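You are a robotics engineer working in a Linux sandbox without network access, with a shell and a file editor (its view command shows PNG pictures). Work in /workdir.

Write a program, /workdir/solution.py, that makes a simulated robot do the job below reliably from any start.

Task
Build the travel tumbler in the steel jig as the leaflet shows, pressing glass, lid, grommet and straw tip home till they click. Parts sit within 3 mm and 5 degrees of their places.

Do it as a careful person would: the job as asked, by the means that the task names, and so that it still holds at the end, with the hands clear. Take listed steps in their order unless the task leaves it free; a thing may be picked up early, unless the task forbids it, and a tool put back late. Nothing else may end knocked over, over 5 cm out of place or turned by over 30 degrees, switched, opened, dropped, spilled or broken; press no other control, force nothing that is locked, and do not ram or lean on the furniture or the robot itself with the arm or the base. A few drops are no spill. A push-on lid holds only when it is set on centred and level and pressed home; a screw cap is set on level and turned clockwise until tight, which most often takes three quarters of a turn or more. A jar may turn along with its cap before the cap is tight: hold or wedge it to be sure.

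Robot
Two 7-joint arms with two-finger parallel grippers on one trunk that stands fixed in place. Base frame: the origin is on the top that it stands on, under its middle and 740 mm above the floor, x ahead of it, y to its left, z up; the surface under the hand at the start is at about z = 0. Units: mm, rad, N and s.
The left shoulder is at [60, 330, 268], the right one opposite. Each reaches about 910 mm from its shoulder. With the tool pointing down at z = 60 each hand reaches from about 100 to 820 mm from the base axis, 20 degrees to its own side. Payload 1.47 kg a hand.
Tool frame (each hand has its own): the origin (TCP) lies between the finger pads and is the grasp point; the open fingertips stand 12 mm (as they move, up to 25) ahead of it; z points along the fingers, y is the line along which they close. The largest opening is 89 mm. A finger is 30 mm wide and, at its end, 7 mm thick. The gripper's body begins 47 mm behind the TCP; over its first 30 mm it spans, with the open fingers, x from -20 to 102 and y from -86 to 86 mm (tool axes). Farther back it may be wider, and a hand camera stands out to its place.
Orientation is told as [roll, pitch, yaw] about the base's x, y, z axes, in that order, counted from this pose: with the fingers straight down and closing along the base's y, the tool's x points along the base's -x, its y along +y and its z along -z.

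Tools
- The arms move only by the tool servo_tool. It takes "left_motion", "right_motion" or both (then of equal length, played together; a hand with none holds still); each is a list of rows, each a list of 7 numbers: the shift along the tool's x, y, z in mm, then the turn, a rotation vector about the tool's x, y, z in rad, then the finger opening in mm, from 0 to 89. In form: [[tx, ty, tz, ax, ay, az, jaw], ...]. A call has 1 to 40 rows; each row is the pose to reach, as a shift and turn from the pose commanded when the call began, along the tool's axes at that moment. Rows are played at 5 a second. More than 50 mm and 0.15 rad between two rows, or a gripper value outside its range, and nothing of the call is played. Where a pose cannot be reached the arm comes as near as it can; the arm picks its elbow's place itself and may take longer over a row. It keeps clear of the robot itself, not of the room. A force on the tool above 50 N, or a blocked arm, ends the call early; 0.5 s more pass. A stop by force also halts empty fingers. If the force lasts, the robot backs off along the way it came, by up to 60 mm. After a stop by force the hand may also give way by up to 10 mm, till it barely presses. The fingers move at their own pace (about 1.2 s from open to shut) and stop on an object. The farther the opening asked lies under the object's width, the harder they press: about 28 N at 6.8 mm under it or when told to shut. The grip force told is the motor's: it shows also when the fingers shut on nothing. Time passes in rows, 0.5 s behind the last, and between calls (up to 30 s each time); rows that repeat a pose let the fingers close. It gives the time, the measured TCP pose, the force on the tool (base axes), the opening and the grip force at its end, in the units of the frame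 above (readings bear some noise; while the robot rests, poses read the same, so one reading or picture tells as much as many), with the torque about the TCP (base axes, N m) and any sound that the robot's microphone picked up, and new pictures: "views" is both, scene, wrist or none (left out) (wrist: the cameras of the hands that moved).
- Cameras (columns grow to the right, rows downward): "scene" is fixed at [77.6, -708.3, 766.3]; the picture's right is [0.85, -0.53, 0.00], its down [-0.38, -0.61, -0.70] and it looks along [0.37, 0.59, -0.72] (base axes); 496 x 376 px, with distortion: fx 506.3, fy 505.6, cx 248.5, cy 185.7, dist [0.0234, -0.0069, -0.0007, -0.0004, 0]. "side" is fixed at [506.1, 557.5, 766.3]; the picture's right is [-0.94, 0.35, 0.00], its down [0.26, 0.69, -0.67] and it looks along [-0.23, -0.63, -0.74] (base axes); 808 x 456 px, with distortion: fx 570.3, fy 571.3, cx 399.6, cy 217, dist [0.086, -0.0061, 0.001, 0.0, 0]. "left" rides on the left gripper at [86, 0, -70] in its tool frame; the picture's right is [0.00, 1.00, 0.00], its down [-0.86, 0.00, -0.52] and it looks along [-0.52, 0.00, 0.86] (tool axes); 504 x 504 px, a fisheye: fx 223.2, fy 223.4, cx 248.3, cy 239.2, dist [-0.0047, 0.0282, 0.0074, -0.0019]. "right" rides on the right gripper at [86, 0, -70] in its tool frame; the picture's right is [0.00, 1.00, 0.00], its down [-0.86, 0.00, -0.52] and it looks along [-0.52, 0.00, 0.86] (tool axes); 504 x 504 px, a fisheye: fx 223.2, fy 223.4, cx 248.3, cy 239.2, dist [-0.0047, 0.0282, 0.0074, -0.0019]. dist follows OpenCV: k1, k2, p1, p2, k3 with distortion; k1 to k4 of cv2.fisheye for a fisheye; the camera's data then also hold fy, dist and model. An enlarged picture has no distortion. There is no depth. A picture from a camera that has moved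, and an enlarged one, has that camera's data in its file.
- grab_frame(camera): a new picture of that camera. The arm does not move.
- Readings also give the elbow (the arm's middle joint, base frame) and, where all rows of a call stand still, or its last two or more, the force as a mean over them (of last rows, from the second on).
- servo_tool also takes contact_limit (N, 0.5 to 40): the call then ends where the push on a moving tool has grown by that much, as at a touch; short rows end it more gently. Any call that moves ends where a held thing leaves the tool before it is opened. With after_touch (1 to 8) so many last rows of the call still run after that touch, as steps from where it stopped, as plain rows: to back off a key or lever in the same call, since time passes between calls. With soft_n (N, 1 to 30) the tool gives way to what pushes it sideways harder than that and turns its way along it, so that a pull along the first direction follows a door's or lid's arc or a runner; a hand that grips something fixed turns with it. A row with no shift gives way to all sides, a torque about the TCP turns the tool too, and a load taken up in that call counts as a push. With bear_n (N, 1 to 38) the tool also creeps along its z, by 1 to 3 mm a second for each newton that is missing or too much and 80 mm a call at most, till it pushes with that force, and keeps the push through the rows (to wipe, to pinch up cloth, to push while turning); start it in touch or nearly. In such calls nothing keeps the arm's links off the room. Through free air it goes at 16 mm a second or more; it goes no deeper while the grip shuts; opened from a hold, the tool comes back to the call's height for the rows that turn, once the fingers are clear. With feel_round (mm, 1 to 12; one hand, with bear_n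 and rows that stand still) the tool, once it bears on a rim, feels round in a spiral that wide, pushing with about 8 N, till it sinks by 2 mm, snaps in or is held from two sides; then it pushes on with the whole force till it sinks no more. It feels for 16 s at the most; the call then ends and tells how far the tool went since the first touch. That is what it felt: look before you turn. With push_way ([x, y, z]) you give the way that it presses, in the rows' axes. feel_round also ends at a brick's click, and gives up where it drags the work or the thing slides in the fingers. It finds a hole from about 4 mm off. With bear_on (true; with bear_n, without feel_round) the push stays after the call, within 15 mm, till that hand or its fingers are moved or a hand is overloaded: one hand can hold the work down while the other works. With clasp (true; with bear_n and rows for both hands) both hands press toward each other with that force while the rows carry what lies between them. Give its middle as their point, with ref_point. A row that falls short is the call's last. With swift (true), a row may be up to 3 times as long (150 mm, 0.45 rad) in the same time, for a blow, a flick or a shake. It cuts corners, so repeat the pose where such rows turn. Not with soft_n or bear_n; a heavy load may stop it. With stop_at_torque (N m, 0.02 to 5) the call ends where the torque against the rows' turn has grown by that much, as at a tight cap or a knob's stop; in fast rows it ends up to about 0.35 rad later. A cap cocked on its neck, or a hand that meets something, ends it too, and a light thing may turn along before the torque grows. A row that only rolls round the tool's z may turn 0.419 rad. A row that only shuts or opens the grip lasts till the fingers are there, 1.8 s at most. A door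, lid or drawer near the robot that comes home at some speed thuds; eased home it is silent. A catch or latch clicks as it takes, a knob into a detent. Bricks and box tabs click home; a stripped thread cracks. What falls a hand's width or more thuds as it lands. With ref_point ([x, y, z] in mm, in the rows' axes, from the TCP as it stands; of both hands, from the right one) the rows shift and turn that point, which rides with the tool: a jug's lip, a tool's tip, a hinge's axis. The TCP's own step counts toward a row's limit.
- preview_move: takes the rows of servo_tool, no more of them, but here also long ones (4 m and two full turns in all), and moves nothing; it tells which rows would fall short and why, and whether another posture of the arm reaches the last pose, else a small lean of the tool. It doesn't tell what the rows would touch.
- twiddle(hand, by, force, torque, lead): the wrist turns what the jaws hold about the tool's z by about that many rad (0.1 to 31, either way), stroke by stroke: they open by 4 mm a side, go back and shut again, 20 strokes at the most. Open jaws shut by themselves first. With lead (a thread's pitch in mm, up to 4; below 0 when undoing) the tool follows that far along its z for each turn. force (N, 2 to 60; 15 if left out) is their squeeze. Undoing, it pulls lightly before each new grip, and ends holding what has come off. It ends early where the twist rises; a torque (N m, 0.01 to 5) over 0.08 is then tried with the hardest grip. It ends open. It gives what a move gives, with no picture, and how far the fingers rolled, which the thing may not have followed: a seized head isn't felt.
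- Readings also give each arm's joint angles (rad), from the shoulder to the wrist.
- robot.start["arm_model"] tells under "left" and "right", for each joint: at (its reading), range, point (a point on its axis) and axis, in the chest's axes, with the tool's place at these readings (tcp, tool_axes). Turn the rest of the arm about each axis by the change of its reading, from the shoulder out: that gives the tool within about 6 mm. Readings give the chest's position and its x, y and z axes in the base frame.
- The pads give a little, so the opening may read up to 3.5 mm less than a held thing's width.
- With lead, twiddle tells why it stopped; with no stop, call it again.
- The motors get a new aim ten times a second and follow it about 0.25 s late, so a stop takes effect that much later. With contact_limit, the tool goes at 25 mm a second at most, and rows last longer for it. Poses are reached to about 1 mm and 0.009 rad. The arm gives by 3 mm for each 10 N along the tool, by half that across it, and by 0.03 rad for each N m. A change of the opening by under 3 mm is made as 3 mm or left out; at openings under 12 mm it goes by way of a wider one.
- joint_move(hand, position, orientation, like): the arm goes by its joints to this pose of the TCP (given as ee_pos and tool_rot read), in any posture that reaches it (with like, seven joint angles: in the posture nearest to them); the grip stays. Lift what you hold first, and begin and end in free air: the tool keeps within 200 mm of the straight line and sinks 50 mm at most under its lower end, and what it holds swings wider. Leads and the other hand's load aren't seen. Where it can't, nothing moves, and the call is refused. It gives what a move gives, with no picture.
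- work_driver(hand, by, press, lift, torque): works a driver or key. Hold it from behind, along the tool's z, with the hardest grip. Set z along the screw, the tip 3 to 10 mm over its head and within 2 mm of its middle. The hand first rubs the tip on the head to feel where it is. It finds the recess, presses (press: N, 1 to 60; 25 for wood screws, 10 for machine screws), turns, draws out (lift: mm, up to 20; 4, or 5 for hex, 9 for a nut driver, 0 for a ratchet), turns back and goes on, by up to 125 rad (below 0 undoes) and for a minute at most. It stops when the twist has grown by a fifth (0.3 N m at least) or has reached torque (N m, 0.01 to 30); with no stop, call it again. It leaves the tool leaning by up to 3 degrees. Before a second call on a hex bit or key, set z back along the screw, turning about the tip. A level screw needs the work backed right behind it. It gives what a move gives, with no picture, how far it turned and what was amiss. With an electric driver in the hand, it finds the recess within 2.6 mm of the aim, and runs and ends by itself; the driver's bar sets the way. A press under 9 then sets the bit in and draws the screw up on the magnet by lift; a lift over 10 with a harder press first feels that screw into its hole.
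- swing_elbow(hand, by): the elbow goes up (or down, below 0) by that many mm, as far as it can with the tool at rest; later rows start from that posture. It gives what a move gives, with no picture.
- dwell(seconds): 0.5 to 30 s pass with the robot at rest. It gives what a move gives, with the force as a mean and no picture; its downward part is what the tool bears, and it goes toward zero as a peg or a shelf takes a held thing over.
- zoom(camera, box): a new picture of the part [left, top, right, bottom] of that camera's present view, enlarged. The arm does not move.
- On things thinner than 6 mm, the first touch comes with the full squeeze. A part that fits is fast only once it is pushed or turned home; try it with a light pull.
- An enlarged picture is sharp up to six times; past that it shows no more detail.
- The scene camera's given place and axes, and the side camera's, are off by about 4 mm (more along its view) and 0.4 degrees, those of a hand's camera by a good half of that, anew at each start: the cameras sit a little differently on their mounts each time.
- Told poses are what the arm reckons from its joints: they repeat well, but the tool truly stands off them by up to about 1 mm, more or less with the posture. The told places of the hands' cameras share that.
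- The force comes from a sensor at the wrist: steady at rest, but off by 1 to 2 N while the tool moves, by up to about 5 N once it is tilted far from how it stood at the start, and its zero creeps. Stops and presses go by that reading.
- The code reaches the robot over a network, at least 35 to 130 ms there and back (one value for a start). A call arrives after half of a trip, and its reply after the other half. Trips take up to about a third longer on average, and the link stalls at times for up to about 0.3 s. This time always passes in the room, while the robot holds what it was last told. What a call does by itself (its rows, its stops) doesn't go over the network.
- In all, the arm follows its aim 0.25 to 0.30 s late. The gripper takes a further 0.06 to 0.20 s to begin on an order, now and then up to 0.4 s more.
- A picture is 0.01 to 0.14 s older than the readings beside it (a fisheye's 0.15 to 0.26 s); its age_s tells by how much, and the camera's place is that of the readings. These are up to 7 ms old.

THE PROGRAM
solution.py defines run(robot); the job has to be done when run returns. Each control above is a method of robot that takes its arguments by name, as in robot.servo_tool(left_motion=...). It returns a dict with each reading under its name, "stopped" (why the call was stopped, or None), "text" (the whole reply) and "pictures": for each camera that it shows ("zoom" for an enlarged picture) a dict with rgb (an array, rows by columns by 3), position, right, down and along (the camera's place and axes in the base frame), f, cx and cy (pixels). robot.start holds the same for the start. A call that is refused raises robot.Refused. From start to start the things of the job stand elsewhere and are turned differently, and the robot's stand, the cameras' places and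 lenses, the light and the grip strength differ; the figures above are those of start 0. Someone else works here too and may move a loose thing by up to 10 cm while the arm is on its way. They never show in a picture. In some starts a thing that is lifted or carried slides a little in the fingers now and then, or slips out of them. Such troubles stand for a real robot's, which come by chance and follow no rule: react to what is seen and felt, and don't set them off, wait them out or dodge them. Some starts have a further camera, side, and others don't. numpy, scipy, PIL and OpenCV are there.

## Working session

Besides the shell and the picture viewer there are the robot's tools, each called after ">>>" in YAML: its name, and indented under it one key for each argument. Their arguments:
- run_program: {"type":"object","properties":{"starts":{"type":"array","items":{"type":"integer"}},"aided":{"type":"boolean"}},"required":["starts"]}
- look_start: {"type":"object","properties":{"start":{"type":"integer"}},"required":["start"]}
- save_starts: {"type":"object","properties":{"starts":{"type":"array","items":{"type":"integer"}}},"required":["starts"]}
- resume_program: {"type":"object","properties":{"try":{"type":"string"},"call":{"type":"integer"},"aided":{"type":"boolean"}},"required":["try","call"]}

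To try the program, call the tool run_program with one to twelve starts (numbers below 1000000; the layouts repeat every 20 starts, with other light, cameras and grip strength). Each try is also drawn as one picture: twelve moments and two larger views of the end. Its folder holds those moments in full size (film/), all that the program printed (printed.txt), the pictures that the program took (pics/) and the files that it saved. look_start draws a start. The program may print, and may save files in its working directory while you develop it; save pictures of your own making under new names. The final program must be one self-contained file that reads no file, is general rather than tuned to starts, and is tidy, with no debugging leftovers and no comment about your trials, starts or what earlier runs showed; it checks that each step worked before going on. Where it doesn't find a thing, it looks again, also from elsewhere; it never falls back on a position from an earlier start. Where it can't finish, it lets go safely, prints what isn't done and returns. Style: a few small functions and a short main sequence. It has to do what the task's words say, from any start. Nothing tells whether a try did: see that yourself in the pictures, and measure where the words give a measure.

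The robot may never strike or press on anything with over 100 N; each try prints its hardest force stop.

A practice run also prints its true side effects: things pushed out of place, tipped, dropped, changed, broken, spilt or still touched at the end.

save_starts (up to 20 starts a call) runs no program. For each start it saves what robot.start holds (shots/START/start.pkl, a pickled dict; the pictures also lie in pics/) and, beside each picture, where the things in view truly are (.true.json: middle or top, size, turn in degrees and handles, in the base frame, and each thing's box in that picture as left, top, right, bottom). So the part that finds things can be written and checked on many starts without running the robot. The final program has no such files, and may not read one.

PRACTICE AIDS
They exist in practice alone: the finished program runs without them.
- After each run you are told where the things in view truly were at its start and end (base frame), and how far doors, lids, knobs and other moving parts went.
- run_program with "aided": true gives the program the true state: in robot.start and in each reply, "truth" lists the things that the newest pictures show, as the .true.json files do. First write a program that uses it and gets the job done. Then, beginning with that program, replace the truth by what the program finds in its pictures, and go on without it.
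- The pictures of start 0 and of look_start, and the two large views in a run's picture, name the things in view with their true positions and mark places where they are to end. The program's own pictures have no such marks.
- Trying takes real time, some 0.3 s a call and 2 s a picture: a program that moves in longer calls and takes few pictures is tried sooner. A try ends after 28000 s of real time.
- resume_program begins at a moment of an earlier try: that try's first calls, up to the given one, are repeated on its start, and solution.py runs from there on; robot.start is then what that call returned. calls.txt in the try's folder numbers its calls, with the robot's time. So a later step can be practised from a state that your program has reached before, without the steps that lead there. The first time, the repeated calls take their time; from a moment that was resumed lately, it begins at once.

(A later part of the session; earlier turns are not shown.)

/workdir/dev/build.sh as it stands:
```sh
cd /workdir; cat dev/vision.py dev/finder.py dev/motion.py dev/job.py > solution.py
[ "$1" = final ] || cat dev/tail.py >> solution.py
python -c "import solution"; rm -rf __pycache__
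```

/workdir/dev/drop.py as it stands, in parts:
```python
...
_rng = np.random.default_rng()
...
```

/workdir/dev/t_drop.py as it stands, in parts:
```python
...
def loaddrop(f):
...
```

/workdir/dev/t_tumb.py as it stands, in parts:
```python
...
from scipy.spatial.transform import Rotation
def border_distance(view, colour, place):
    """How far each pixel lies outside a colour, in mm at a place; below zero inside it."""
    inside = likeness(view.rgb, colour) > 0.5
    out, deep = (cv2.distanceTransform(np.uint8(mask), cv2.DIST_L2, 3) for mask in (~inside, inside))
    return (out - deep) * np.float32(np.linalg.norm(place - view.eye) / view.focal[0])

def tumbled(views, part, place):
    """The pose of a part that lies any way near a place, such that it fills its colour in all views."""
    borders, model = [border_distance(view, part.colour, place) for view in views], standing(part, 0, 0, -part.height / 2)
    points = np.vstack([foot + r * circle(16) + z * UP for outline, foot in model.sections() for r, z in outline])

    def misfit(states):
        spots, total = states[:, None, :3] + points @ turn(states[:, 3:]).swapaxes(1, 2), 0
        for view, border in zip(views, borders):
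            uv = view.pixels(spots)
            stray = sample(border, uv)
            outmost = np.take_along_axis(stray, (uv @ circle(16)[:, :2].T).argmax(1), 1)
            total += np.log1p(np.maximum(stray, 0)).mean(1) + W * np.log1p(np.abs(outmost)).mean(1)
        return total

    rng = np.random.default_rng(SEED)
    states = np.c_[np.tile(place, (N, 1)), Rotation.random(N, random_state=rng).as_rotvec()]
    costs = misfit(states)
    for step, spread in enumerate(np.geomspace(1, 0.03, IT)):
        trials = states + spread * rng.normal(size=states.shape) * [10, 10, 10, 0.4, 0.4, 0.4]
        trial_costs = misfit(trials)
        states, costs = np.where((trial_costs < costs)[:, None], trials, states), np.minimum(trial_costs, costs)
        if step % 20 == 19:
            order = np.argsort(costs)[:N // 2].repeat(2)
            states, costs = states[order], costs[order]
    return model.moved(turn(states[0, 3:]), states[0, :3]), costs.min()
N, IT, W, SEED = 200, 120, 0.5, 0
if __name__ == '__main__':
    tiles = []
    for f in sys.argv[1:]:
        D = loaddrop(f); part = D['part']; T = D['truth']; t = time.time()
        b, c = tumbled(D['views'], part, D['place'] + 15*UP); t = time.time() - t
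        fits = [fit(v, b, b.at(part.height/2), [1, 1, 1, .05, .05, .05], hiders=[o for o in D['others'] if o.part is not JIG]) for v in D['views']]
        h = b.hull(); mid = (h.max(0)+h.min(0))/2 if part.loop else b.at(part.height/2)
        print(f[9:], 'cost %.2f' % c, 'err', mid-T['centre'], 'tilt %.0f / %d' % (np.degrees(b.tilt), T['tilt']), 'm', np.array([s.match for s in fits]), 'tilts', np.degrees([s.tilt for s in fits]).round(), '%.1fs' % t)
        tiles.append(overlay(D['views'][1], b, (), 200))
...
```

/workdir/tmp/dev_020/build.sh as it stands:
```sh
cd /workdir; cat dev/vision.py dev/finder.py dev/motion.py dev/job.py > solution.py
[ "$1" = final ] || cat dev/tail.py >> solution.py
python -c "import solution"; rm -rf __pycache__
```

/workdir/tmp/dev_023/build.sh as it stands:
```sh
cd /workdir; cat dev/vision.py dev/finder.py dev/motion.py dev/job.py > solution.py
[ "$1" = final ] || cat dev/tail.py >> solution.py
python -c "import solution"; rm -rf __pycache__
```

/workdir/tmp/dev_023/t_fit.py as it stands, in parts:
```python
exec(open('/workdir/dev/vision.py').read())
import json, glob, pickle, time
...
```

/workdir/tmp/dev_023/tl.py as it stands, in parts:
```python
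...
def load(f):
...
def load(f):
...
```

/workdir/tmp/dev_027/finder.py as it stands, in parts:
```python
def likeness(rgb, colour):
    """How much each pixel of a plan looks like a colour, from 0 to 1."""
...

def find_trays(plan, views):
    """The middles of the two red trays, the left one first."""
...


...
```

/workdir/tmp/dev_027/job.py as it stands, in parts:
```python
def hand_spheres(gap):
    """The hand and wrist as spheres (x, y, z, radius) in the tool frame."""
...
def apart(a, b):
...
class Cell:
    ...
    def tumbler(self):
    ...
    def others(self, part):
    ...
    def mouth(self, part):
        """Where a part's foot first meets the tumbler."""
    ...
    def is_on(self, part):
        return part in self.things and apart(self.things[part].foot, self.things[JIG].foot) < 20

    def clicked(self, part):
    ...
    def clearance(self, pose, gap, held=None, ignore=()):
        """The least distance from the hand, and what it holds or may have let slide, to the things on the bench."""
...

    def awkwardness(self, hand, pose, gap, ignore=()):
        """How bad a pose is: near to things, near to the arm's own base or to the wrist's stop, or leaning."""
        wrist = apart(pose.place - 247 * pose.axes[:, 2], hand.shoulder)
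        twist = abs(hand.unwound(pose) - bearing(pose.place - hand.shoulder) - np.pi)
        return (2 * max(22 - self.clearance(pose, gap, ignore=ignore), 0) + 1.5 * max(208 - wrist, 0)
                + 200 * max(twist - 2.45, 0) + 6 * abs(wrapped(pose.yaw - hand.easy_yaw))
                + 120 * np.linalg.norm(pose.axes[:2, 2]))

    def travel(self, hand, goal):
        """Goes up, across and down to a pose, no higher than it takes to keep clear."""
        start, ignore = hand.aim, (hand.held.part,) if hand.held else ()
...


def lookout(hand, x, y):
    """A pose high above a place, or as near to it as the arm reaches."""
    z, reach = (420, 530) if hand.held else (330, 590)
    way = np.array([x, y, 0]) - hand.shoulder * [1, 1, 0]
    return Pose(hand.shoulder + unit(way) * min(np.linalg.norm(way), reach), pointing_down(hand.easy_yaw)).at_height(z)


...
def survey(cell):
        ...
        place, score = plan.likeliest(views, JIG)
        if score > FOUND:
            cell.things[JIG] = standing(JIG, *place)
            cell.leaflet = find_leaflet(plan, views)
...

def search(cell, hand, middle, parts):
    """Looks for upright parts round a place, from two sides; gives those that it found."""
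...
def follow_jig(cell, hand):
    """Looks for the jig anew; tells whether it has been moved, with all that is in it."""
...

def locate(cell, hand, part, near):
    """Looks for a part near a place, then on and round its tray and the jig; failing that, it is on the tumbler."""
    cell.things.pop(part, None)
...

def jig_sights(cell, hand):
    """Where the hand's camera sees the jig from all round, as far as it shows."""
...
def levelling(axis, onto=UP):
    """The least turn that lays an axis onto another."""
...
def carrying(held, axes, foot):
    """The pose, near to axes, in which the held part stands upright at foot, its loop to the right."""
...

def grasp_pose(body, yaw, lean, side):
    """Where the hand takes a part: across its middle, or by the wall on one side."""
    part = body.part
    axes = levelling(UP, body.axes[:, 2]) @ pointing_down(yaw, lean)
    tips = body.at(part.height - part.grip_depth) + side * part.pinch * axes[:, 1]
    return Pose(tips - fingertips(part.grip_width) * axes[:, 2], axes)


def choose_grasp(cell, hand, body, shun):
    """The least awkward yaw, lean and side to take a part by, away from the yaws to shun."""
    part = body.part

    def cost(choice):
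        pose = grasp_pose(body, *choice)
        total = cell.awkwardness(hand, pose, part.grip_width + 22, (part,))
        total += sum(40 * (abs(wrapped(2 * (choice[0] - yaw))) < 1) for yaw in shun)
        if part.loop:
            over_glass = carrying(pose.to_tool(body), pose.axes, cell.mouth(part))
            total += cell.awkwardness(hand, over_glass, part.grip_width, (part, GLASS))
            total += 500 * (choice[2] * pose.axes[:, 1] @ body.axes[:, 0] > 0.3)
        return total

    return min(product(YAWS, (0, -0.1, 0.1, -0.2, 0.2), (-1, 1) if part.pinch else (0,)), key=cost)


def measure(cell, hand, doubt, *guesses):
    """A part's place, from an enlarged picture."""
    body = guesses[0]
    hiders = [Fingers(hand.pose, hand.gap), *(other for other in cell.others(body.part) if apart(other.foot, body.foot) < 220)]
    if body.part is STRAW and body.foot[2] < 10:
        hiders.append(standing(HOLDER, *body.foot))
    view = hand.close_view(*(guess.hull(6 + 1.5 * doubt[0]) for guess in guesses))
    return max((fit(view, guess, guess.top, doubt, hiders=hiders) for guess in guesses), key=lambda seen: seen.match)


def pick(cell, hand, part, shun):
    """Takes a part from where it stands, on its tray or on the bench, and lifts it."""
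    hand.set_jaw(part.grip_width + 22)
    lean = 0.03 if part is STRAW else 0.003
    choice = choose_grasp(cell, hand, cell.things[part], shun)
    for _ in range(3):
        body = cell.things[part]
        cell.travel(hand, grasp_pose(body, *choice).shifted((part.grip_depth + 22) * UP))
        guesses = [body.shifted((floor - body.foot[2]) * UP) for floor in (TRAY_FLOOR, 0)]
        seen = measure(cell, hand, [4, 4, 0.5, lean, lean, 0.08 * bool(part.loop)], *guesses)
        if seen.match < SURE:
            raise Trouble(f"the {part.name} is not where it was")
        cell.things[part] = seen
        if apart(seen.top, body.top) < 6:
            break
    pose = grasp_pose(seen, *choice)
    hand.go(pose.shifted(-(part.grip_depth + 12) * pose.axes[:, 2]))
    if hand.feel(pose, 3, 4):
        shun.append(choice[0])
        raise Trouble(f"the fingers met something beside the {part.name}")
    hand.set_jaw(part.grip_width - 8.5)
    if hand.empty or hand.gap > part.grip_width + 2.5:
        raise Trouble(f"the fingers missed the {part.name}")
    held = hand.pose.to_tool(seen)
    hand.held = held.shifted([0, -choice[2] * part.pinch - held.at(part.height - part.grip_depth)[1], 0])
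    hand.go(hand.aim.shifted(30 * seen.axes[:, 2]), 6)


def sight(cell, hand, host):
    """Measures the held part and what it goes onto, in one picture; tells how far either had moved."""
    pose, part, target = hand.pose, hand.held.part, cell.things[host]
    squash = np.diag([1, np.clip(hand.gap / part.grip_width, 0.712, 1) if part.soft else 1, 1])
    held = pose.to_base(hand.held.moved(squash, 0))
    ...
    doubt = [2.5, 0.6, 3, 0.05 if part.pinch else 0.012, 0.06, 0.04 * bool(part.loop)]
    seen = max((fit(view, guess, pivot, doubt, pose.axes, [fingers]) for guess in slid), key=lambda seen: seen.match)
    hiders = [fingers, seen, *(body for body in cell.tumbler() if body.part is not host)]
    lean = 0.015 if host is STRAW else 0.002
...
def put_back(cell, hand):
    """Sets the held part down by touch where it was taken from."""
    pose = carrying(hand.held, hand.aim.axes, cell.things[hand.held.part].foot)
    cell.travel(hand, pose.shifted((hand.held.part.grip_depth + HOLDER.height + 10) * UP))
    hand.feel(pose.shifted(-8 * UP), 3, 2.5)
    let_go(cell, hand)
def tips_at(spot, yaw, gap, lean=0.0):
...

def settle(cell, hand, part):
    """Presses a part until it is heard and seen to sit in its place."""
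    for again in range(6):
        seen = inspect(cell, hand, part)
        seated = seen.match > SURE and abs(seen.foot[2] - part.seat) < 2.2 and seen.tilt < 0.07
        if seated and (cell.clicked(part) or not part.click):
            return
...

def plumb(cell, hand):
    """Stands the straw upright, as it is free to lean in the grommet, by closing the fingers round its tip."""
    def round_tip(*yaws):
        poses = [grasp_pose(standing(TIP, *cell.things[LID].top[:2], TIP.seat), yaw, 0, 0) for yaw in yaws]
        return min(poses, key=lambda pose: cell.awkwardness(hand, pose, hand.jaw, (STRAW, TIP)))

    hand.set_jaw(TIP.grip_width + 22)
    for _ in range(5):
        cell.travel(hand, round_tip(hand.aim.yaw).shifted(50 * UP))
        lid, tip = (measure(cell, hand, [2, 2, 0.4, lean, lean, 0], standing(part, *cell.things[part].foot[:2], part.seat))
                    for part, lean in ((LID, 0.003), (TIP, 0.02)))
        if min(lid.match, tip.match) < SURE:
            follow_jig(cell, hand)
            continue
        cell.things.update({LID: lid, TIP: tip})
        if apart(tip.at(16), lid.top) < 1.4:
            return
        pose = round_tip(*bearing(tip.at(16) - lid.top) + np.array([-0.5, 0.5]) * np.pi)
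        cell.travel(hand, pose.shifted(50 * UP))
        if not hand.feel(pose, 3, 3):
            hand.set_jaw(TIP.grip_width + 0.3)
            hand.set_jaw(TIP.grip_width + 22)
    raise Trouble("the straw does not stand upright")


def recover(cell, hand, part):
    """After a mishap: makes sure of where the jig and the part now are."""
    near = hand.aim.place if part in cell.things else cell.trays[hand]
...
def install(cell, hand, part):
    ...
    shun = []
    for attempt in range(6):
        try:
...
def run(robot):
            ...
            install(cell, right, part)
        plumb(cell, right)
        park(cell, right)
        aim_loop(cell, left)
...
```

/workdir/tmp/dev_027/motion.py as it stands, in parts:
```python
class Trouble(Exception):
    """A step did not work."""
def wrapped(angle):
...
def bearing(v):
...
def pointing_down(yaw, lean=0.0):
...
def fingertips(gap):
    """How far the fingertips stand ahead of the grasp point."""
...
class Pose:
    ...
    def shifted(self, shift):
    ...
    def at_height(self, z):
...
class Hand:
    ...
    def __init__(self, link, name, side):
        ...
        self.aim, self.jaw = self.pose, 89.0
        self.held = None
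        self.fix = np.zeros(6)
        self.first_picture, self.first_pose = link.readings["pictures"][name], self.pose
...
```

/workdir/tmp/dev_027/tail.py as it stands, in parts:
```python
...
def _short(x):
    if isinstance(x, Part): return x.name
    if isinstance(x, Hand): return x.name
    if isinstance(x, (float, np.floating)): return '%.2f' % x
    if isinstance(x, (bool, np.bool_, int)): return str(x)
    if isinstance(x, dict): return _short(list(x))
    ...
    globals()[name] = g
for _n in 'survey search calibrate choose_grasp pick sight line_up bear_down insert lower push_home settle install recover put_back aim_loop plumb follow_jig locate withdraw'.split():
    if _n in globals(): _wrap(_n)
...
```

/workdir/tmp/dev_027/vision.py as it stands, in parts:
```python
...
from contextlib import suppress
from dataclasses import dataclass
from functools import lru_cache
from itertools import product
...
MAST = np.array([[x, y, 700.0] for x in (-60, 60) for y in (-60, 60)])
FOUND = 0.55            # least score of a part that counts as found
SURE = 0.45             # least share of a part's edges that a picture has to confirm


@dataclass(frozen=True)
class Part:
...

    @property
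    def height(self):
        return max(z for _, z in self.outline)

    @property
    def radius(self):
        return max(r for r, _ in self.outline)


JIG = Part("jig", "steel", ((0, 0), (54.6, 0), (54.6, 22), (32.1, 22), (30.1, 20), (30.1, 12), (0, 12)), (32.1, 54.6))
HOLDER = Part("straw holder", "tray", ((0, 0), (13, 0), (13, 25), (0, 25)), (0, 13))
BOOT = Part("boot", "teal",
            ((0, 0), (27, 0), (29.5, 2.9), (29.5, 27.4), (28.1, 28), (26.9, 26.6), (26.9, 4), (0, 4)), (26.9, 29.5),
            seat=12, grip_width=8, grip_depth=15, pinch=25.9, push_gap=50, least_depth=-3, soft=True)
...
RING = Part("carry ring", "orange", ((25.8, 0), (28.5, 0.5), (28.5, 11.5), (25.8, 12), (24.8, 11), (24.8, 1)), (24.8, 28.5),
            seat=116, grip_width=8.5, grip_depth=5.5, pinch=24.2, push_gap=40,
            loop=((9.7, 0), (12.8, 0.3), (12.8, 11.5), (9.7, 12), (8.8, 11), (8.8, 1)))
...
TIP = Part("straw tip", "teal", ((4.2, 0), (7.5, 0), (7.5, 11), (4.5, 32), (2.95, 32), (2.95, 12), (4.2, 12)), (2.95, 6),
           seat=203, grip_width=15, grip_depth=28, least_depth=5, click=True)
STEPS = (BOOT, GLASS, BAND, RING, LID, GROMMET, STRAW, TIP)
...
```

```bash
cd /workdir && python - <<'EOF'
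import pickle
s=pickle.load(open('/workdir/shots/0/start.pkl','rb'))
print(s['arm_model']['right']['range'])
EOF
python - <<'EOF'
import re
p='/workdir/dev/vision.py'; s=open(p).read()
s=s.replace("from dataclasses import dataclass\n","from dataclasses import dataclass, replace\n")
s=s.replace("""FOUND = 0.55            # least score of a part that counts as found
""","""FOUND = 0.55            # least score of a part that counts as found
FAINT = 0.22            # least score of a place that is worth a closer look
""")
s=s.replace("""SURE = 0.45             # least share of a part's edges that a picture has to confirm
""","""SURE = 0.45             # least share of a part's edges that a picture has to confirm
BARRED = 1000.0         # awkwardness of a pose that cannot be taken
""")
s=s.replace("seat=116, grip_width=8.5, grip_depth=5.5,","seat=116, grip_width=8.5, grip_depth=7,")
s=s.replace("seat=203, grip_width=15, grip_depth=28,","seat=203, grip_width=15, grip_depth=30,")
s=s.replace("""    @property
    def tilt(self):
        return np.arccos(np.clip(unit(self.axes[:, 2])[2], -1, 1))
""","""    @property
    def middle(self):
        return self.at(self.part.height / 2)

    @property
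    def tilt(self):
        return np.arccos(np.clip(unit(self.axes[:, 2])[2], -1, 1))

    @property
    def stands(self):
        \"\"\"Whether it is upright on its tray or on the bench.\"\"\"
        return self.tilt < 0.1 and self.foot[2] < TRAY_FLOOR + 6
""")
open(p,'w').write(s)

p='/workdir/dev/finder.py'; s=open(p).read()
s=s.replace('''def find_trays(plan, views):''','''def border_distance(view, colour, place):
    """How far each pixel lies outside a colour, in mm at a place; below zero inside it."""
    inside = likeness(view.rgb, colour) > 0.5
    out, deep = (cv2.distanceTransform(np.uint8(mask), cv2.DIST_L2, 3) for mask in (~inside, inside))
    return (out - deep) * np.float32(np.linalg.norm(place - view.eye) / view.focal[0])


def fill_colour(views, part, place):
    """The pose near a place, found by random search, in which a part best fills its colour in all views."""
    borders, model = [border_distance(view, part.colour, place) for view in views], standing(part, 0, 0, -part.height / 2)
    points = np.vstack([foot + r * circle(16) + z * UP for outline, foot in model.sections() for r, z in outline])

    def misfit(states):
        spots, total = states[:, None, :3] + points @ turn(states[:, 3:]).swapaxes(1, 2), 0
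        for view, border in zip(views, borders):
            uv = view.pixels(spots)
            stray = sample(border, uv)
            outmost = np.take_along_axis(stray, (uv @ circle(16)[:, :2].T).argmax(1), 1)
            total += np.log1p(np.maximum(stray, 0)).mean(1) + 0.5 * np.log1p(np.abs(outmost)).mean(1)
        return total

    dice = np.random.default_rng(0)
    states = np.c_[np.tile(place, (200, 1)), Rotation.random(200, random_state=dice).as_rotvec()]
    for spreads in np.geomspace(1, 0.03, 120).reshape(6, -1):
        costs = misfit(states)
        for spread in spreads:
            trials = states + spread * dice.normal(size=states.shape) * [10, 10, 10, 0.4, 0.4, 0.4]
            new = misfit(trials)
            states, costs = np.where((new < costs)[:, None], trials, states), np.minimum(new, costs)
        states = states[np.argsort(costs)[:100].repeat(2)]
    return model.moved(turn(states[0, 3:]), states[0, :3])


def fit_any_way(views, upright, hiders):
    """The pose of a part that stands as guessed, or else lies or leans near there."""
    rough, results = fill_colour(views, upright.part, upright.middle), []
    for body in upright, rough, Body(rough.part, rough.top, rough.axes * [1, -1, -1]):
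        matches = []
        for view, shift in zip(2 * views, (3, 2, 1.5, 1.5, 1.5, 1.5)):
            body = fit(view, body, body.middle, [shift] * 3 + [min(0.12, 4 / body.part.height)] * 3, hiders=hiders)
            matches.append(body.match)
        results.append(replace(body, match=np.mean(matches[-3:])))
    return max(results, key=lambda body: body.match + 0.05 * body.axes[2, 2])


def find_trays(plan, views):''')
open(p,'w').write(s)
EOF
cat > dev/t_tumb3.py <<'EOF'
exec(open('/workdir/dev/t_drop.py').read().split("if __name__")[0])
for f in sys.argv[1:]:
    D = loaddrop(f); part = D['part']; T = D['truth']; t = time.time()
    z = 5 if T['centre'][2] < 80 else {RING: 146, BAND: 146, LID: 146, GROMMET: 164, TIP: 215}[part]
    place = D['place'] if z == 5 else [o for o in D['others'] if o.part is JIG][0].foot
    b = fit_any_way(D['views'], standing(part, *place[:2], z, np.radians(T['yaw'])), [o for o in D['others'] if o.part is not JIG and o.part is not part]); t = time.time() - t
    mid = b.middle + 11.5*b.axes[:, 0]*bool(part.loop)
    print(f[14:-4], 'err', (mid-T['centre']).round(1), 'tilt %.0f / %d' % (np.degrees(b.tilt), T['tilt']), 'm %.2f' % b.match, '%.1fs' % t, 'z', T['centre'][2])
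EOF
(python dev/t_tumb3.py runs/026_*/drop_ring.pkl runs/026_*/drop_tip.pkl > tmp/o1.txt &  python dev/t_tumb3.py runs/026_*/drop_{grommet,boot,band,lid}.pkl > tmp/o2.txt; wait); cat tmp/o1.txt tmp/o2.txt | cut -c1-90
```

```text
[[-3.05433, 3.05433], [-2.02458, 2.05949], [-3.05433, 3.05433], [-0.05236, 3.15905], [-3.05433, 3.05433], [-1.65806, 3.10669], [-3.05433, 3.05433]]
61/drop_ring err [-0.7 -2.1 -1.6] tilt 0 / 0 m 0.77 16.8s z 11.0
62/drop_ring err [ 1.4 -1.  -0.8] tilt 1 / 0 m 0.76 16.7s z 11.0
63/drop_ring err [1.5 0.7 0.4] tilt 27 / 28 m 0.85 17.2s z 36.0
64/drop_ring err [ 1.3 -1.2 -0.5] tilt 0 / 0 m 0.82 15.8s z 28.0
65/drop_ring err [ 1.2  0.5 -1.3] tilt 0 / 0 m 0.69 16.6s z 11.0
66/drop_ring err [ 0.7 -1.4 -0.9] tilt 1 / 0 m 0.75 15.9s z 11.0
67/drop_ring err [-0.8 -1.3  0.2] tilt 33 / 33 m 0.85 18.0s z 24.0
68/drop_ring err [-0.  -0.6 -1.4] tilt 1 / 0 m 0.75 16.9s z 11.0
69/drop_ring err [-0.1  0.3 -0.4] tilt 3 / 0 m 0.74 15.3s z 11.0
70/drop_ring err [ 1.4 -1.6 -0.6] tilt 1 / 0 m 0.77 15.9s z 6.0
72/drop_ring err [ 0.9 -0.5  2.6] tilt 50 / 51 m 0.73 16.7s z 147.0
77/drop_ring err [0.3 0.2 0.3] tilt 90 / 90 m 0.65 18.3s z 24.0
61/drop_tip err [ 0.5  0.5 -1. ] tilt 0 / 0 m 0.95 4.9s z 21.0
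62/drop_tip err [-1.1 -0.3 -2.8] tilt 96 / 97 m 0.71 3.8s z 7.0
63/drop_tip err [ 12.1 -15.1  -2.6] tilt 18 / 17 m 0.43 1.7s z 34.0
64/drop_tip err [ 7.8 -2.3 -5.9] tilt 8 / 0 m 0.38 1.1s z 28.0
65/drop_tip err [-1.7  0.7 -2.1] tilt 105 / 97 m 0.75 3.3s z 7.0
66/drop_tip err [-0.6  1.3 -0.6] tilt 100 / 98 m 0.82 3.5s z 12.0
67/drop_tip err [30.2 15.8 -5.4] tilt 90 / 30 m 0.29 1.0s z 36.0
68/drop_tip err [-0.2 -1.6 -0.5] tilt 99 / 97 m 0.79 3.5s z 7.0
69/drop_tip err [  -2.4   15.8 -151.8] tilt 22 / 7 m 0.46 1.5s z 229.0
70/drop_tip err [-2.1  0.7 -4.5] tilt 98 / 97 m 0.74 3.7s z 12.0
72/drop_tip err [-2.   1.6 -4.8] tilt 100 / 97 m 0.72 3.6s z 12.0
77/drop_tip err [-0.1 -0.8 -2. ] tilt 0 / 0 m 0.94 3.9s z 21.0
61/drop_grommet err [ 0.2 -0.4  0.8] tilt 3 / 0 m 0.55 4.5s z 165.0
62/drop_grommet err [-0.7 -0.6 -1.6] tilt 3 / 0 m 0.92 5.1s z 15.0
63/drop_grommet err [-0.7  0.3 -0.6] tilt 65 / 65 m 0.82 5.4s z 10.0
64/drop_grommet err [-0.3 -1.4  3. ] tilt 67 / 64 m 0.74 4.3s z 15.0
65/drop_grommet err [  8.6  -2.  -20.3] tilt 15 / 57 m 0.23 4.5s z 32.0
66/drop_grommet err [0.3 0.6 2.8] tilt 4 / 0 m 0.57 3.2s z 165.0
67/drop_grommet err [-33.4   6.1  -3.9] tilt 88 / 106 m 0.11 3.5s z 31.0
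68/drop_grommet err [-0.6 -1.4  1.9] tilt 78 / 33 m 0.29 4.8s z 170.0
69/drop_grommet err [ 4.7 -1.7  0.9] tilt 17 / 180 m 0.54 6.1s z 15.0
70/drop_grommet err [-1.9  1.5 -5.4] tilt 90 / 90 m 0.52 4.3s z 34.0
72/drop_grommet err [-0.3 -0.4  0.1] tilt 2 / 0 m 0.55 2.0s z 165.0
77/drop_grommet err [-1.1 -6.3  1.4] tilt 19 / 65 m 0.41 5.3s z 10.0
63/drop_boot err [0.2 0.4 0. ] tilt 18 / 18 m 0.89 12.9s z 33.0
64/drop_boot err [ 1.8 -0.8 -0.4] tilt 11 / 11 m 0.90 13.1s z 24.0
65/drop_boot err [ 1.6  0.5 -0.7] tilt 18 / 18 m 0.80 13.0s z 34.0
67/drop_boot err [-1.1 -1.  -0.8] tilt 17 / 16 m 0.82 13.5s z 33.0
70/drop_boot err [ 0.6 -2.   0.1] tilt 17 / 18 m 0.79 12.5s z 33.0
61/drop_band err [-1.5 -1.   0.3] tilt 90 / 90 m 0.64 15.7s z 34.0
62/drop_band err [ 0.8 -0.1  0.4] tilt 0 / 0 m 0.83 13.3s z 26.0
66/drop_band err [ 0.1 -1.5 -0. ] tilt 0 / 0 m 0.87 8.6s z 95.0
69/drop_band err [-1.5 -0.3  0.9] tilt 90 / 90 m 0.66 14.6s z 29.0
72/drop_band err [ 0.2 -0.1 -0.1] tilt 0 / 0 m 0.77 13.8s z 26.0
68/drop_lid err [-0.7 -1.2 -1. ] tilt 0 / 0 m 0.83 14.6s z 19.0
77/drop_lid err [-0.3 -1.1 -0.3] tilt 1 / 0 m 0.87 7.5s z 152.0
```

```bash
cd /workdir && python - <<'EOF'
p='/workdir/dev/job.py'; s=open(p).read()
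def rep(a, b):
    global s
    assert s.count(a) == 1, (s.count(a), a)
    s = s.replace(a, b)
def between(a, b, new):
    global s
    i = s.index(a); j = s.index(b, i)
    s = s[:i] + new + s[j:]

rep('''        return part in self.things and apart(self.things[part].foot, self.things[JIG].foot) < 20
''','''        body = self.things.get(part)
        return body is not None and apart(body.middle, self.things[JIG].foot) < 8 and body.tilt < 0.25
''')
between('    def awkwardness(', '    def travel(', '''    def awkwardness(self, hand, pose, gap, ignore=()):
        """How bad a pose is: near to things, near to the arm's own base or to the wrist's stop, or leaning."""
        room = self.clearance(pose, gap, ignore=ignore)
        wrist = apart(pose.place - 247 * pose.axes[:, 2], hand.shoulder)
        twist = abs(hand.unwound(pose) - bearing(pose.place - hand.shoulder) - np.pi)
        return (2 * max(22 - room, 0) + 1.5 * max(208 - wrist, 0) + 200 * max(twist - 2.45, 0)
                + 6 * abs(wrapped(pose.yaw - hand.easy_yaw)) + 120 * np.linalg.norm(pose.axes[:2, 2])
                + BARRED * (room < 0 or twist > 2.9 or wrist > 700))

''')
rep('''    way = np.array([x, y, 0]) - hand.shoulder * [1, 1, 0]
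    return Pose(hand.shoulder + unit(way) * min(np.linalg.norm(way), reach), pointing_down(hand.easy_yaw)).at_height(z)
''','''    way = np.array([max(x, 180), y, 0]) - hand.shoulder * [1, 1, 0]
    place = hand.shoulder + unit(way) * np.clip(np.linalg.norm(way), 230, reach)
    return Pose(place, pointing_down(hand.easy_yaw)).at_height(z)
''')
rep('def search(cell, hand, middle, parts):', 'def search(cell, hand, middle, parts, least=FOUND):')
rep('''        if score > FOUND:
            heading =''','''        if score > least:
            heading =''')
between('def locate(', 'def jig_sights(', '''def examine(cell, hand, upright):
    """Looks at a part's likely place from three sides; gives its pose, whichever way it lies, or None."""
    away, views = bearing(upright.foot - cell.things[JIG].foot + 10 * hand.side * -RIGHT), []
    for angle in -1.3, 0, 1.3:
        camera = upright.foot + 140 * turn((away + angle) * UP)[:, 0]
        cell.travel(hand, lookout(hand, camera[0], camera[1] + 86 * hand.side))
        views.append(hand.close_view(upright.hull(50 - upright.part.radius / 2)))
    seen = fit_any_way(views, upright, [body for body in cell.others(upright.part) if body.part is not JIG])
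    return seen if seen.match > FOUND else None


def locate(cell, hand, part, near, closely):
    """Looks for a part near a place, then on and round its tray and the jig; failing that, it is on the tumbler."""
    cell.things.pop(part, None)
    tray, jig = cell.trays[hand], cell.things[JIG].foot
    for middle in (near, tray, jig, (tray + jig) / 2, *(tray + 120 * circle(4))):
        for upright in search(cell, hand, middle, [part], FAINT if closely else FOUND).values():
            if body := examine(cell, hand, upright) if closely else upright:
                cell.things[part] = body
                return
    on_top = standing(part, *cell.mouth(part), bearing(RIGHT))
    cell.things[part] = examine(cell, hand, on_top) or on_top
    cell.travel(hand, tips_at(on_top.top + 30 * UP, hand.easy_yaw, hand.jaw))


''')
between('def grasp_pose(', 'def measure(', '''def grasp_pose(body, yaw, lean, side):
    """Where the hand takes a part: across its middle, or by the wall on one side; yaw and lean count from the part."""
    part = body.part
    axes = levelling(UP, body.axes[:, 2]) @ pointing_down(yaw, lean)
    tips = body.at(part.height - part.grip_depth) + side * part.pinch * axes[:, 1]
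    if lean > 0.3:
        beyond = min(part.radius - 1.5, 12)
        tips += (15 * np.sin(lean) + beyond * np.cos(lean)) * body.axes[:, 2] + beyond * axes[:, 2]
    return Pose(tips - fingertips(part.grip_width) * axes[:, 2], axes)


def choose_grasp(cell, hand, body, shun):
    """The least awkward yaw, lean and side to take a part by, away from the yaws to shun."""
    part, gap = body.part, body.part.grip_width + 22

    def cost(choice):
        pose = grasp_pose(body, *choice)
        spheres = hand_spheres(gap)
        total = cell.awkwardness(hand, pose, gap, (part,))
        total += BARRED * ((pose.place[2] + spheres[:, :3] @ pose.axes[2] - spheres[:, 3]).min() < -5)
        total += sum(40 * (abs(wrapped(2 * (choice[0] - yaw))) < 1) for yaw in shun)
        if part.loop:
            over_glass = carrying(pose.to_tool(body), pose.axes, cell.mouth(part))
            total += cell.awkwardness(hand, over_glass, part.grip_width, (part, JIG, *cell.built))
            total += 2 * BARRED * (choice[2] * pose.axes[:, 1] @ body.axes[:, 0] > 0.3)
        return total

    choices = list(product(YAWS, (0, -0.1, 0.1, -0.2, 0.2), (-1, 1) if part.pinch else (0,)))
    if body.tilt > 0.5 and not part.pinch:
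        choices = [(bearing(-body.axes[:, 2]), min(body.tilt, 1.7) - less, 0) for less in (0, 0.15, 0.3)]
    best = min(choices, key=cost)
    return best if body.stands or cost(best) < BARRED else None


''')
between('def pick(', 'def sight(', '''def pick(cell, hand, part, shun):
    """Takes a part from where it stands or lies, and lifts it."""
    hand.set_jaw(part.grip_width + 22)
    choice = choose_grasp(cell, hand, cell.things[part], shun)
    if choice is None:
        raise Trouble(f"the {part.name} lies so that it cannot be taken")
    for _ in range(3):
        body = cell.things[part]
        cell.travel(hand, grasp_pose(body, *choice).shifted((part.grip_depth + 22) * UP))
        upright = [standing(part, *body.foot[:2], floor, bearing(body.axes[:, 0])) for floor in (TRAY_FLOOR, 0)]
        lean = 0.003 if body.stands and part is not STRAW else 0.03
        seen = measure(cell, hand, [4, 4, 0.5, lean, lean, 0.08], *(upright if body.stands else [body]))
        if seen.match < SURE:
            raise Trouble(f"the {part.name} is not where it was")
        cell.things[part] = seen
        if apart(seen.top, body.top) < 6:
            break
    pose = grasp_pose(seen, *choice)
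    hand.go(pose.shifted(-(part.grip_depth + 12) * pose.axes[:, 2]))
    if hand.feel(pose, 3, 4) and np.linalg.norm(hand.pose.place - pose.place) > part.grip_depth / 6:
        shun.append(choice[0])
        raise Trouble(f"the fingers met something beside the {part.name}")
    hand.set_jaw(part.grip_width - 8.5)
    if hand.empty or hand.gap > part.grip_width + 2.5:
        raise Trouble(f"the fingers missed the {part.name}")
    held = hand.pose.to_tool(seen)
    hand.held = held.shifted([0, -choice[2] * part.pinch - held.at(part.height - part.grip_depth)[1], 0])
    hand.taken_at = hand.pose
    hand.go(hand.aim.shifted(30 * (seen.axes[:, 2] if seen.stands else UP)), 6)


''')
rep('''    seen = max((fit(view, guess, pivot, doubt, pose.axes, [fingers]) for guess in slid), key=lambda seen: seen.match)
''','''    frame = pointing_down(pose.yaw)
    seen = max((fit(view, guess, pivot, doubt, frame, [fingers]) for guess in slid), key=lambda seen: seen.match)
''')
rep('''    pose = carrying(hand.held, hand.aim.axes, cell.things[hand.held.part].foot)
    cell.travel(hand, pose.shifted((hand.held.part.grip_depth + HOLDER.height + 10) * UP))
''','''    held, origin, axes = hand.held, cell.things[hand.held.part], hand.taken_at.axes
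    axes = levelling(axes @ held.axes[:, 2], origin.axes[:, 2]) @ axes
    pose = Pose(origin.foot - axes @ held.foot, axes)
    cell.travel(hand, pose.shifted((held.part.grip_depth + HOLDER.height + 10) * UP))
''')
rep('''        seated = seen.match > SURE and abs(seen.foot[2] - part.seat) < 2.2 and seen.tilt < 0.07
''','''        seated = seen.match > SURE and abs(seen.foot[2] - part.seat) < (4.5 if part.click else 2.2) and seen.tilt < 0.07
''')
between('def plumb(', 'def recover(', '''def plumb(cell, hand):
    """Stands the straw upright, as it is free to lean in the grommet, by closing the fingers on it both ways."""
    def round_straw(yaw):
        return grasp_pose(standing(STRAW, *cell.things[LID].top[:2], STRAW.seat), yaw, 0, 0)

    grips = 0
    hand.set_jaw(STRAW.grip_width + 22)
    for _ in range(7):
        yaw = min(hand.aim.yaw + np.array([-0.5, 0.5]) * np.pi,
                  key=lambda yaw: cell.awkwardness(hand, round_straw(yaw), hand.jaw, (STRAW, GROMMET, LID)))
        cell.travel(hand, round_straw(yaw).shifted(60 * UP))
        lid, straw = (measure(cell, hand, [2, 2, 0.4, lean, lean, 0], standing(part, *cell.things[part].top[:2], part.seat))
                      for part, lean in ((LID, 0.003), (STRAW, 0.02)))
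        if min(lid.match, straw.match) < SURE:
            follow_jig(cell, hand)
            continue
        cell.things.update({LID: lid, STRAW: straw})
        if grips > 1 and apart(straw.top, lid.top) < 2:
            return
        if not hand.feel(round_straw(yaw), 3, 3):
            hand.set_jaw(STRAW.grip_width - 2)
            hand.set_jaw(STRAW.grip_width + 22)
            grips += 1
    raise Trouble("the straw does not stand upright")


''')
rep('def recover(cell, hand, part):', 'def recover(cell, hand, part, closely):')
rep('    locate(cell, hand, part, near)\n', '    locate(cell, hand, part, near, closely)\n')
rep('recover(cell, hand, part)\n', 'recover(cell, hand, part, attempt > 1)\n')
rep('for attempt in range(6):', 'for attempt in range(8):')
rep('''            settle(cell, hand, part)
            cell.built.append(part)
''','''            settle(cell, hand, part)
            if part is STRAW:
                plumb(cell, hand)
            cell.built.append(part)
''')
rep('''        plumb(cell, right)
''','')
open(p,'w').write(s)
p='/workdir/dev/motion.py'; s=open(p).read()
rep("        self.held = None\n        self.fix", "        self.held, self.taken_at = None, None\n        self.fix")
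open(p,'w').write(s)
p='/workdir/dev/tail.py'; s=open(p).read()
rep("follow_jig locate withdraw'", "follow_jig locate examine drag withdraw'")
rep("    if isinstance(x, Hand): return x.name\n", "    if isinstance(x, Hand): return x.name\n    if isinstance(x, Body): return '%s@%s t%.0f m%.2f' % (x.part.name, x.middle, np.degrees(x.tilt), x.match)\n")
open(p,'w').write(s)
EOF
sh dev/build.sh
```

```text
(no output)
```

```bash
cd /workdir && cat > dev/q_drop2.py <<'EOF'
DROP = {'ring', 'tip'} | {['boot', 'band', 'lid', 'grommet', 'grommet', 'none'][_rng.integers(6)]}
EOF
cat > dev/dropbuild.sh <<'EOF'
cd /workdir; sh dev/build.sh; cat dev/drop.py ${1:-dev/q_drop2.py} >> solution.py
EOF
sh dev/dropbuild.sh
```

```text
(no output)
```

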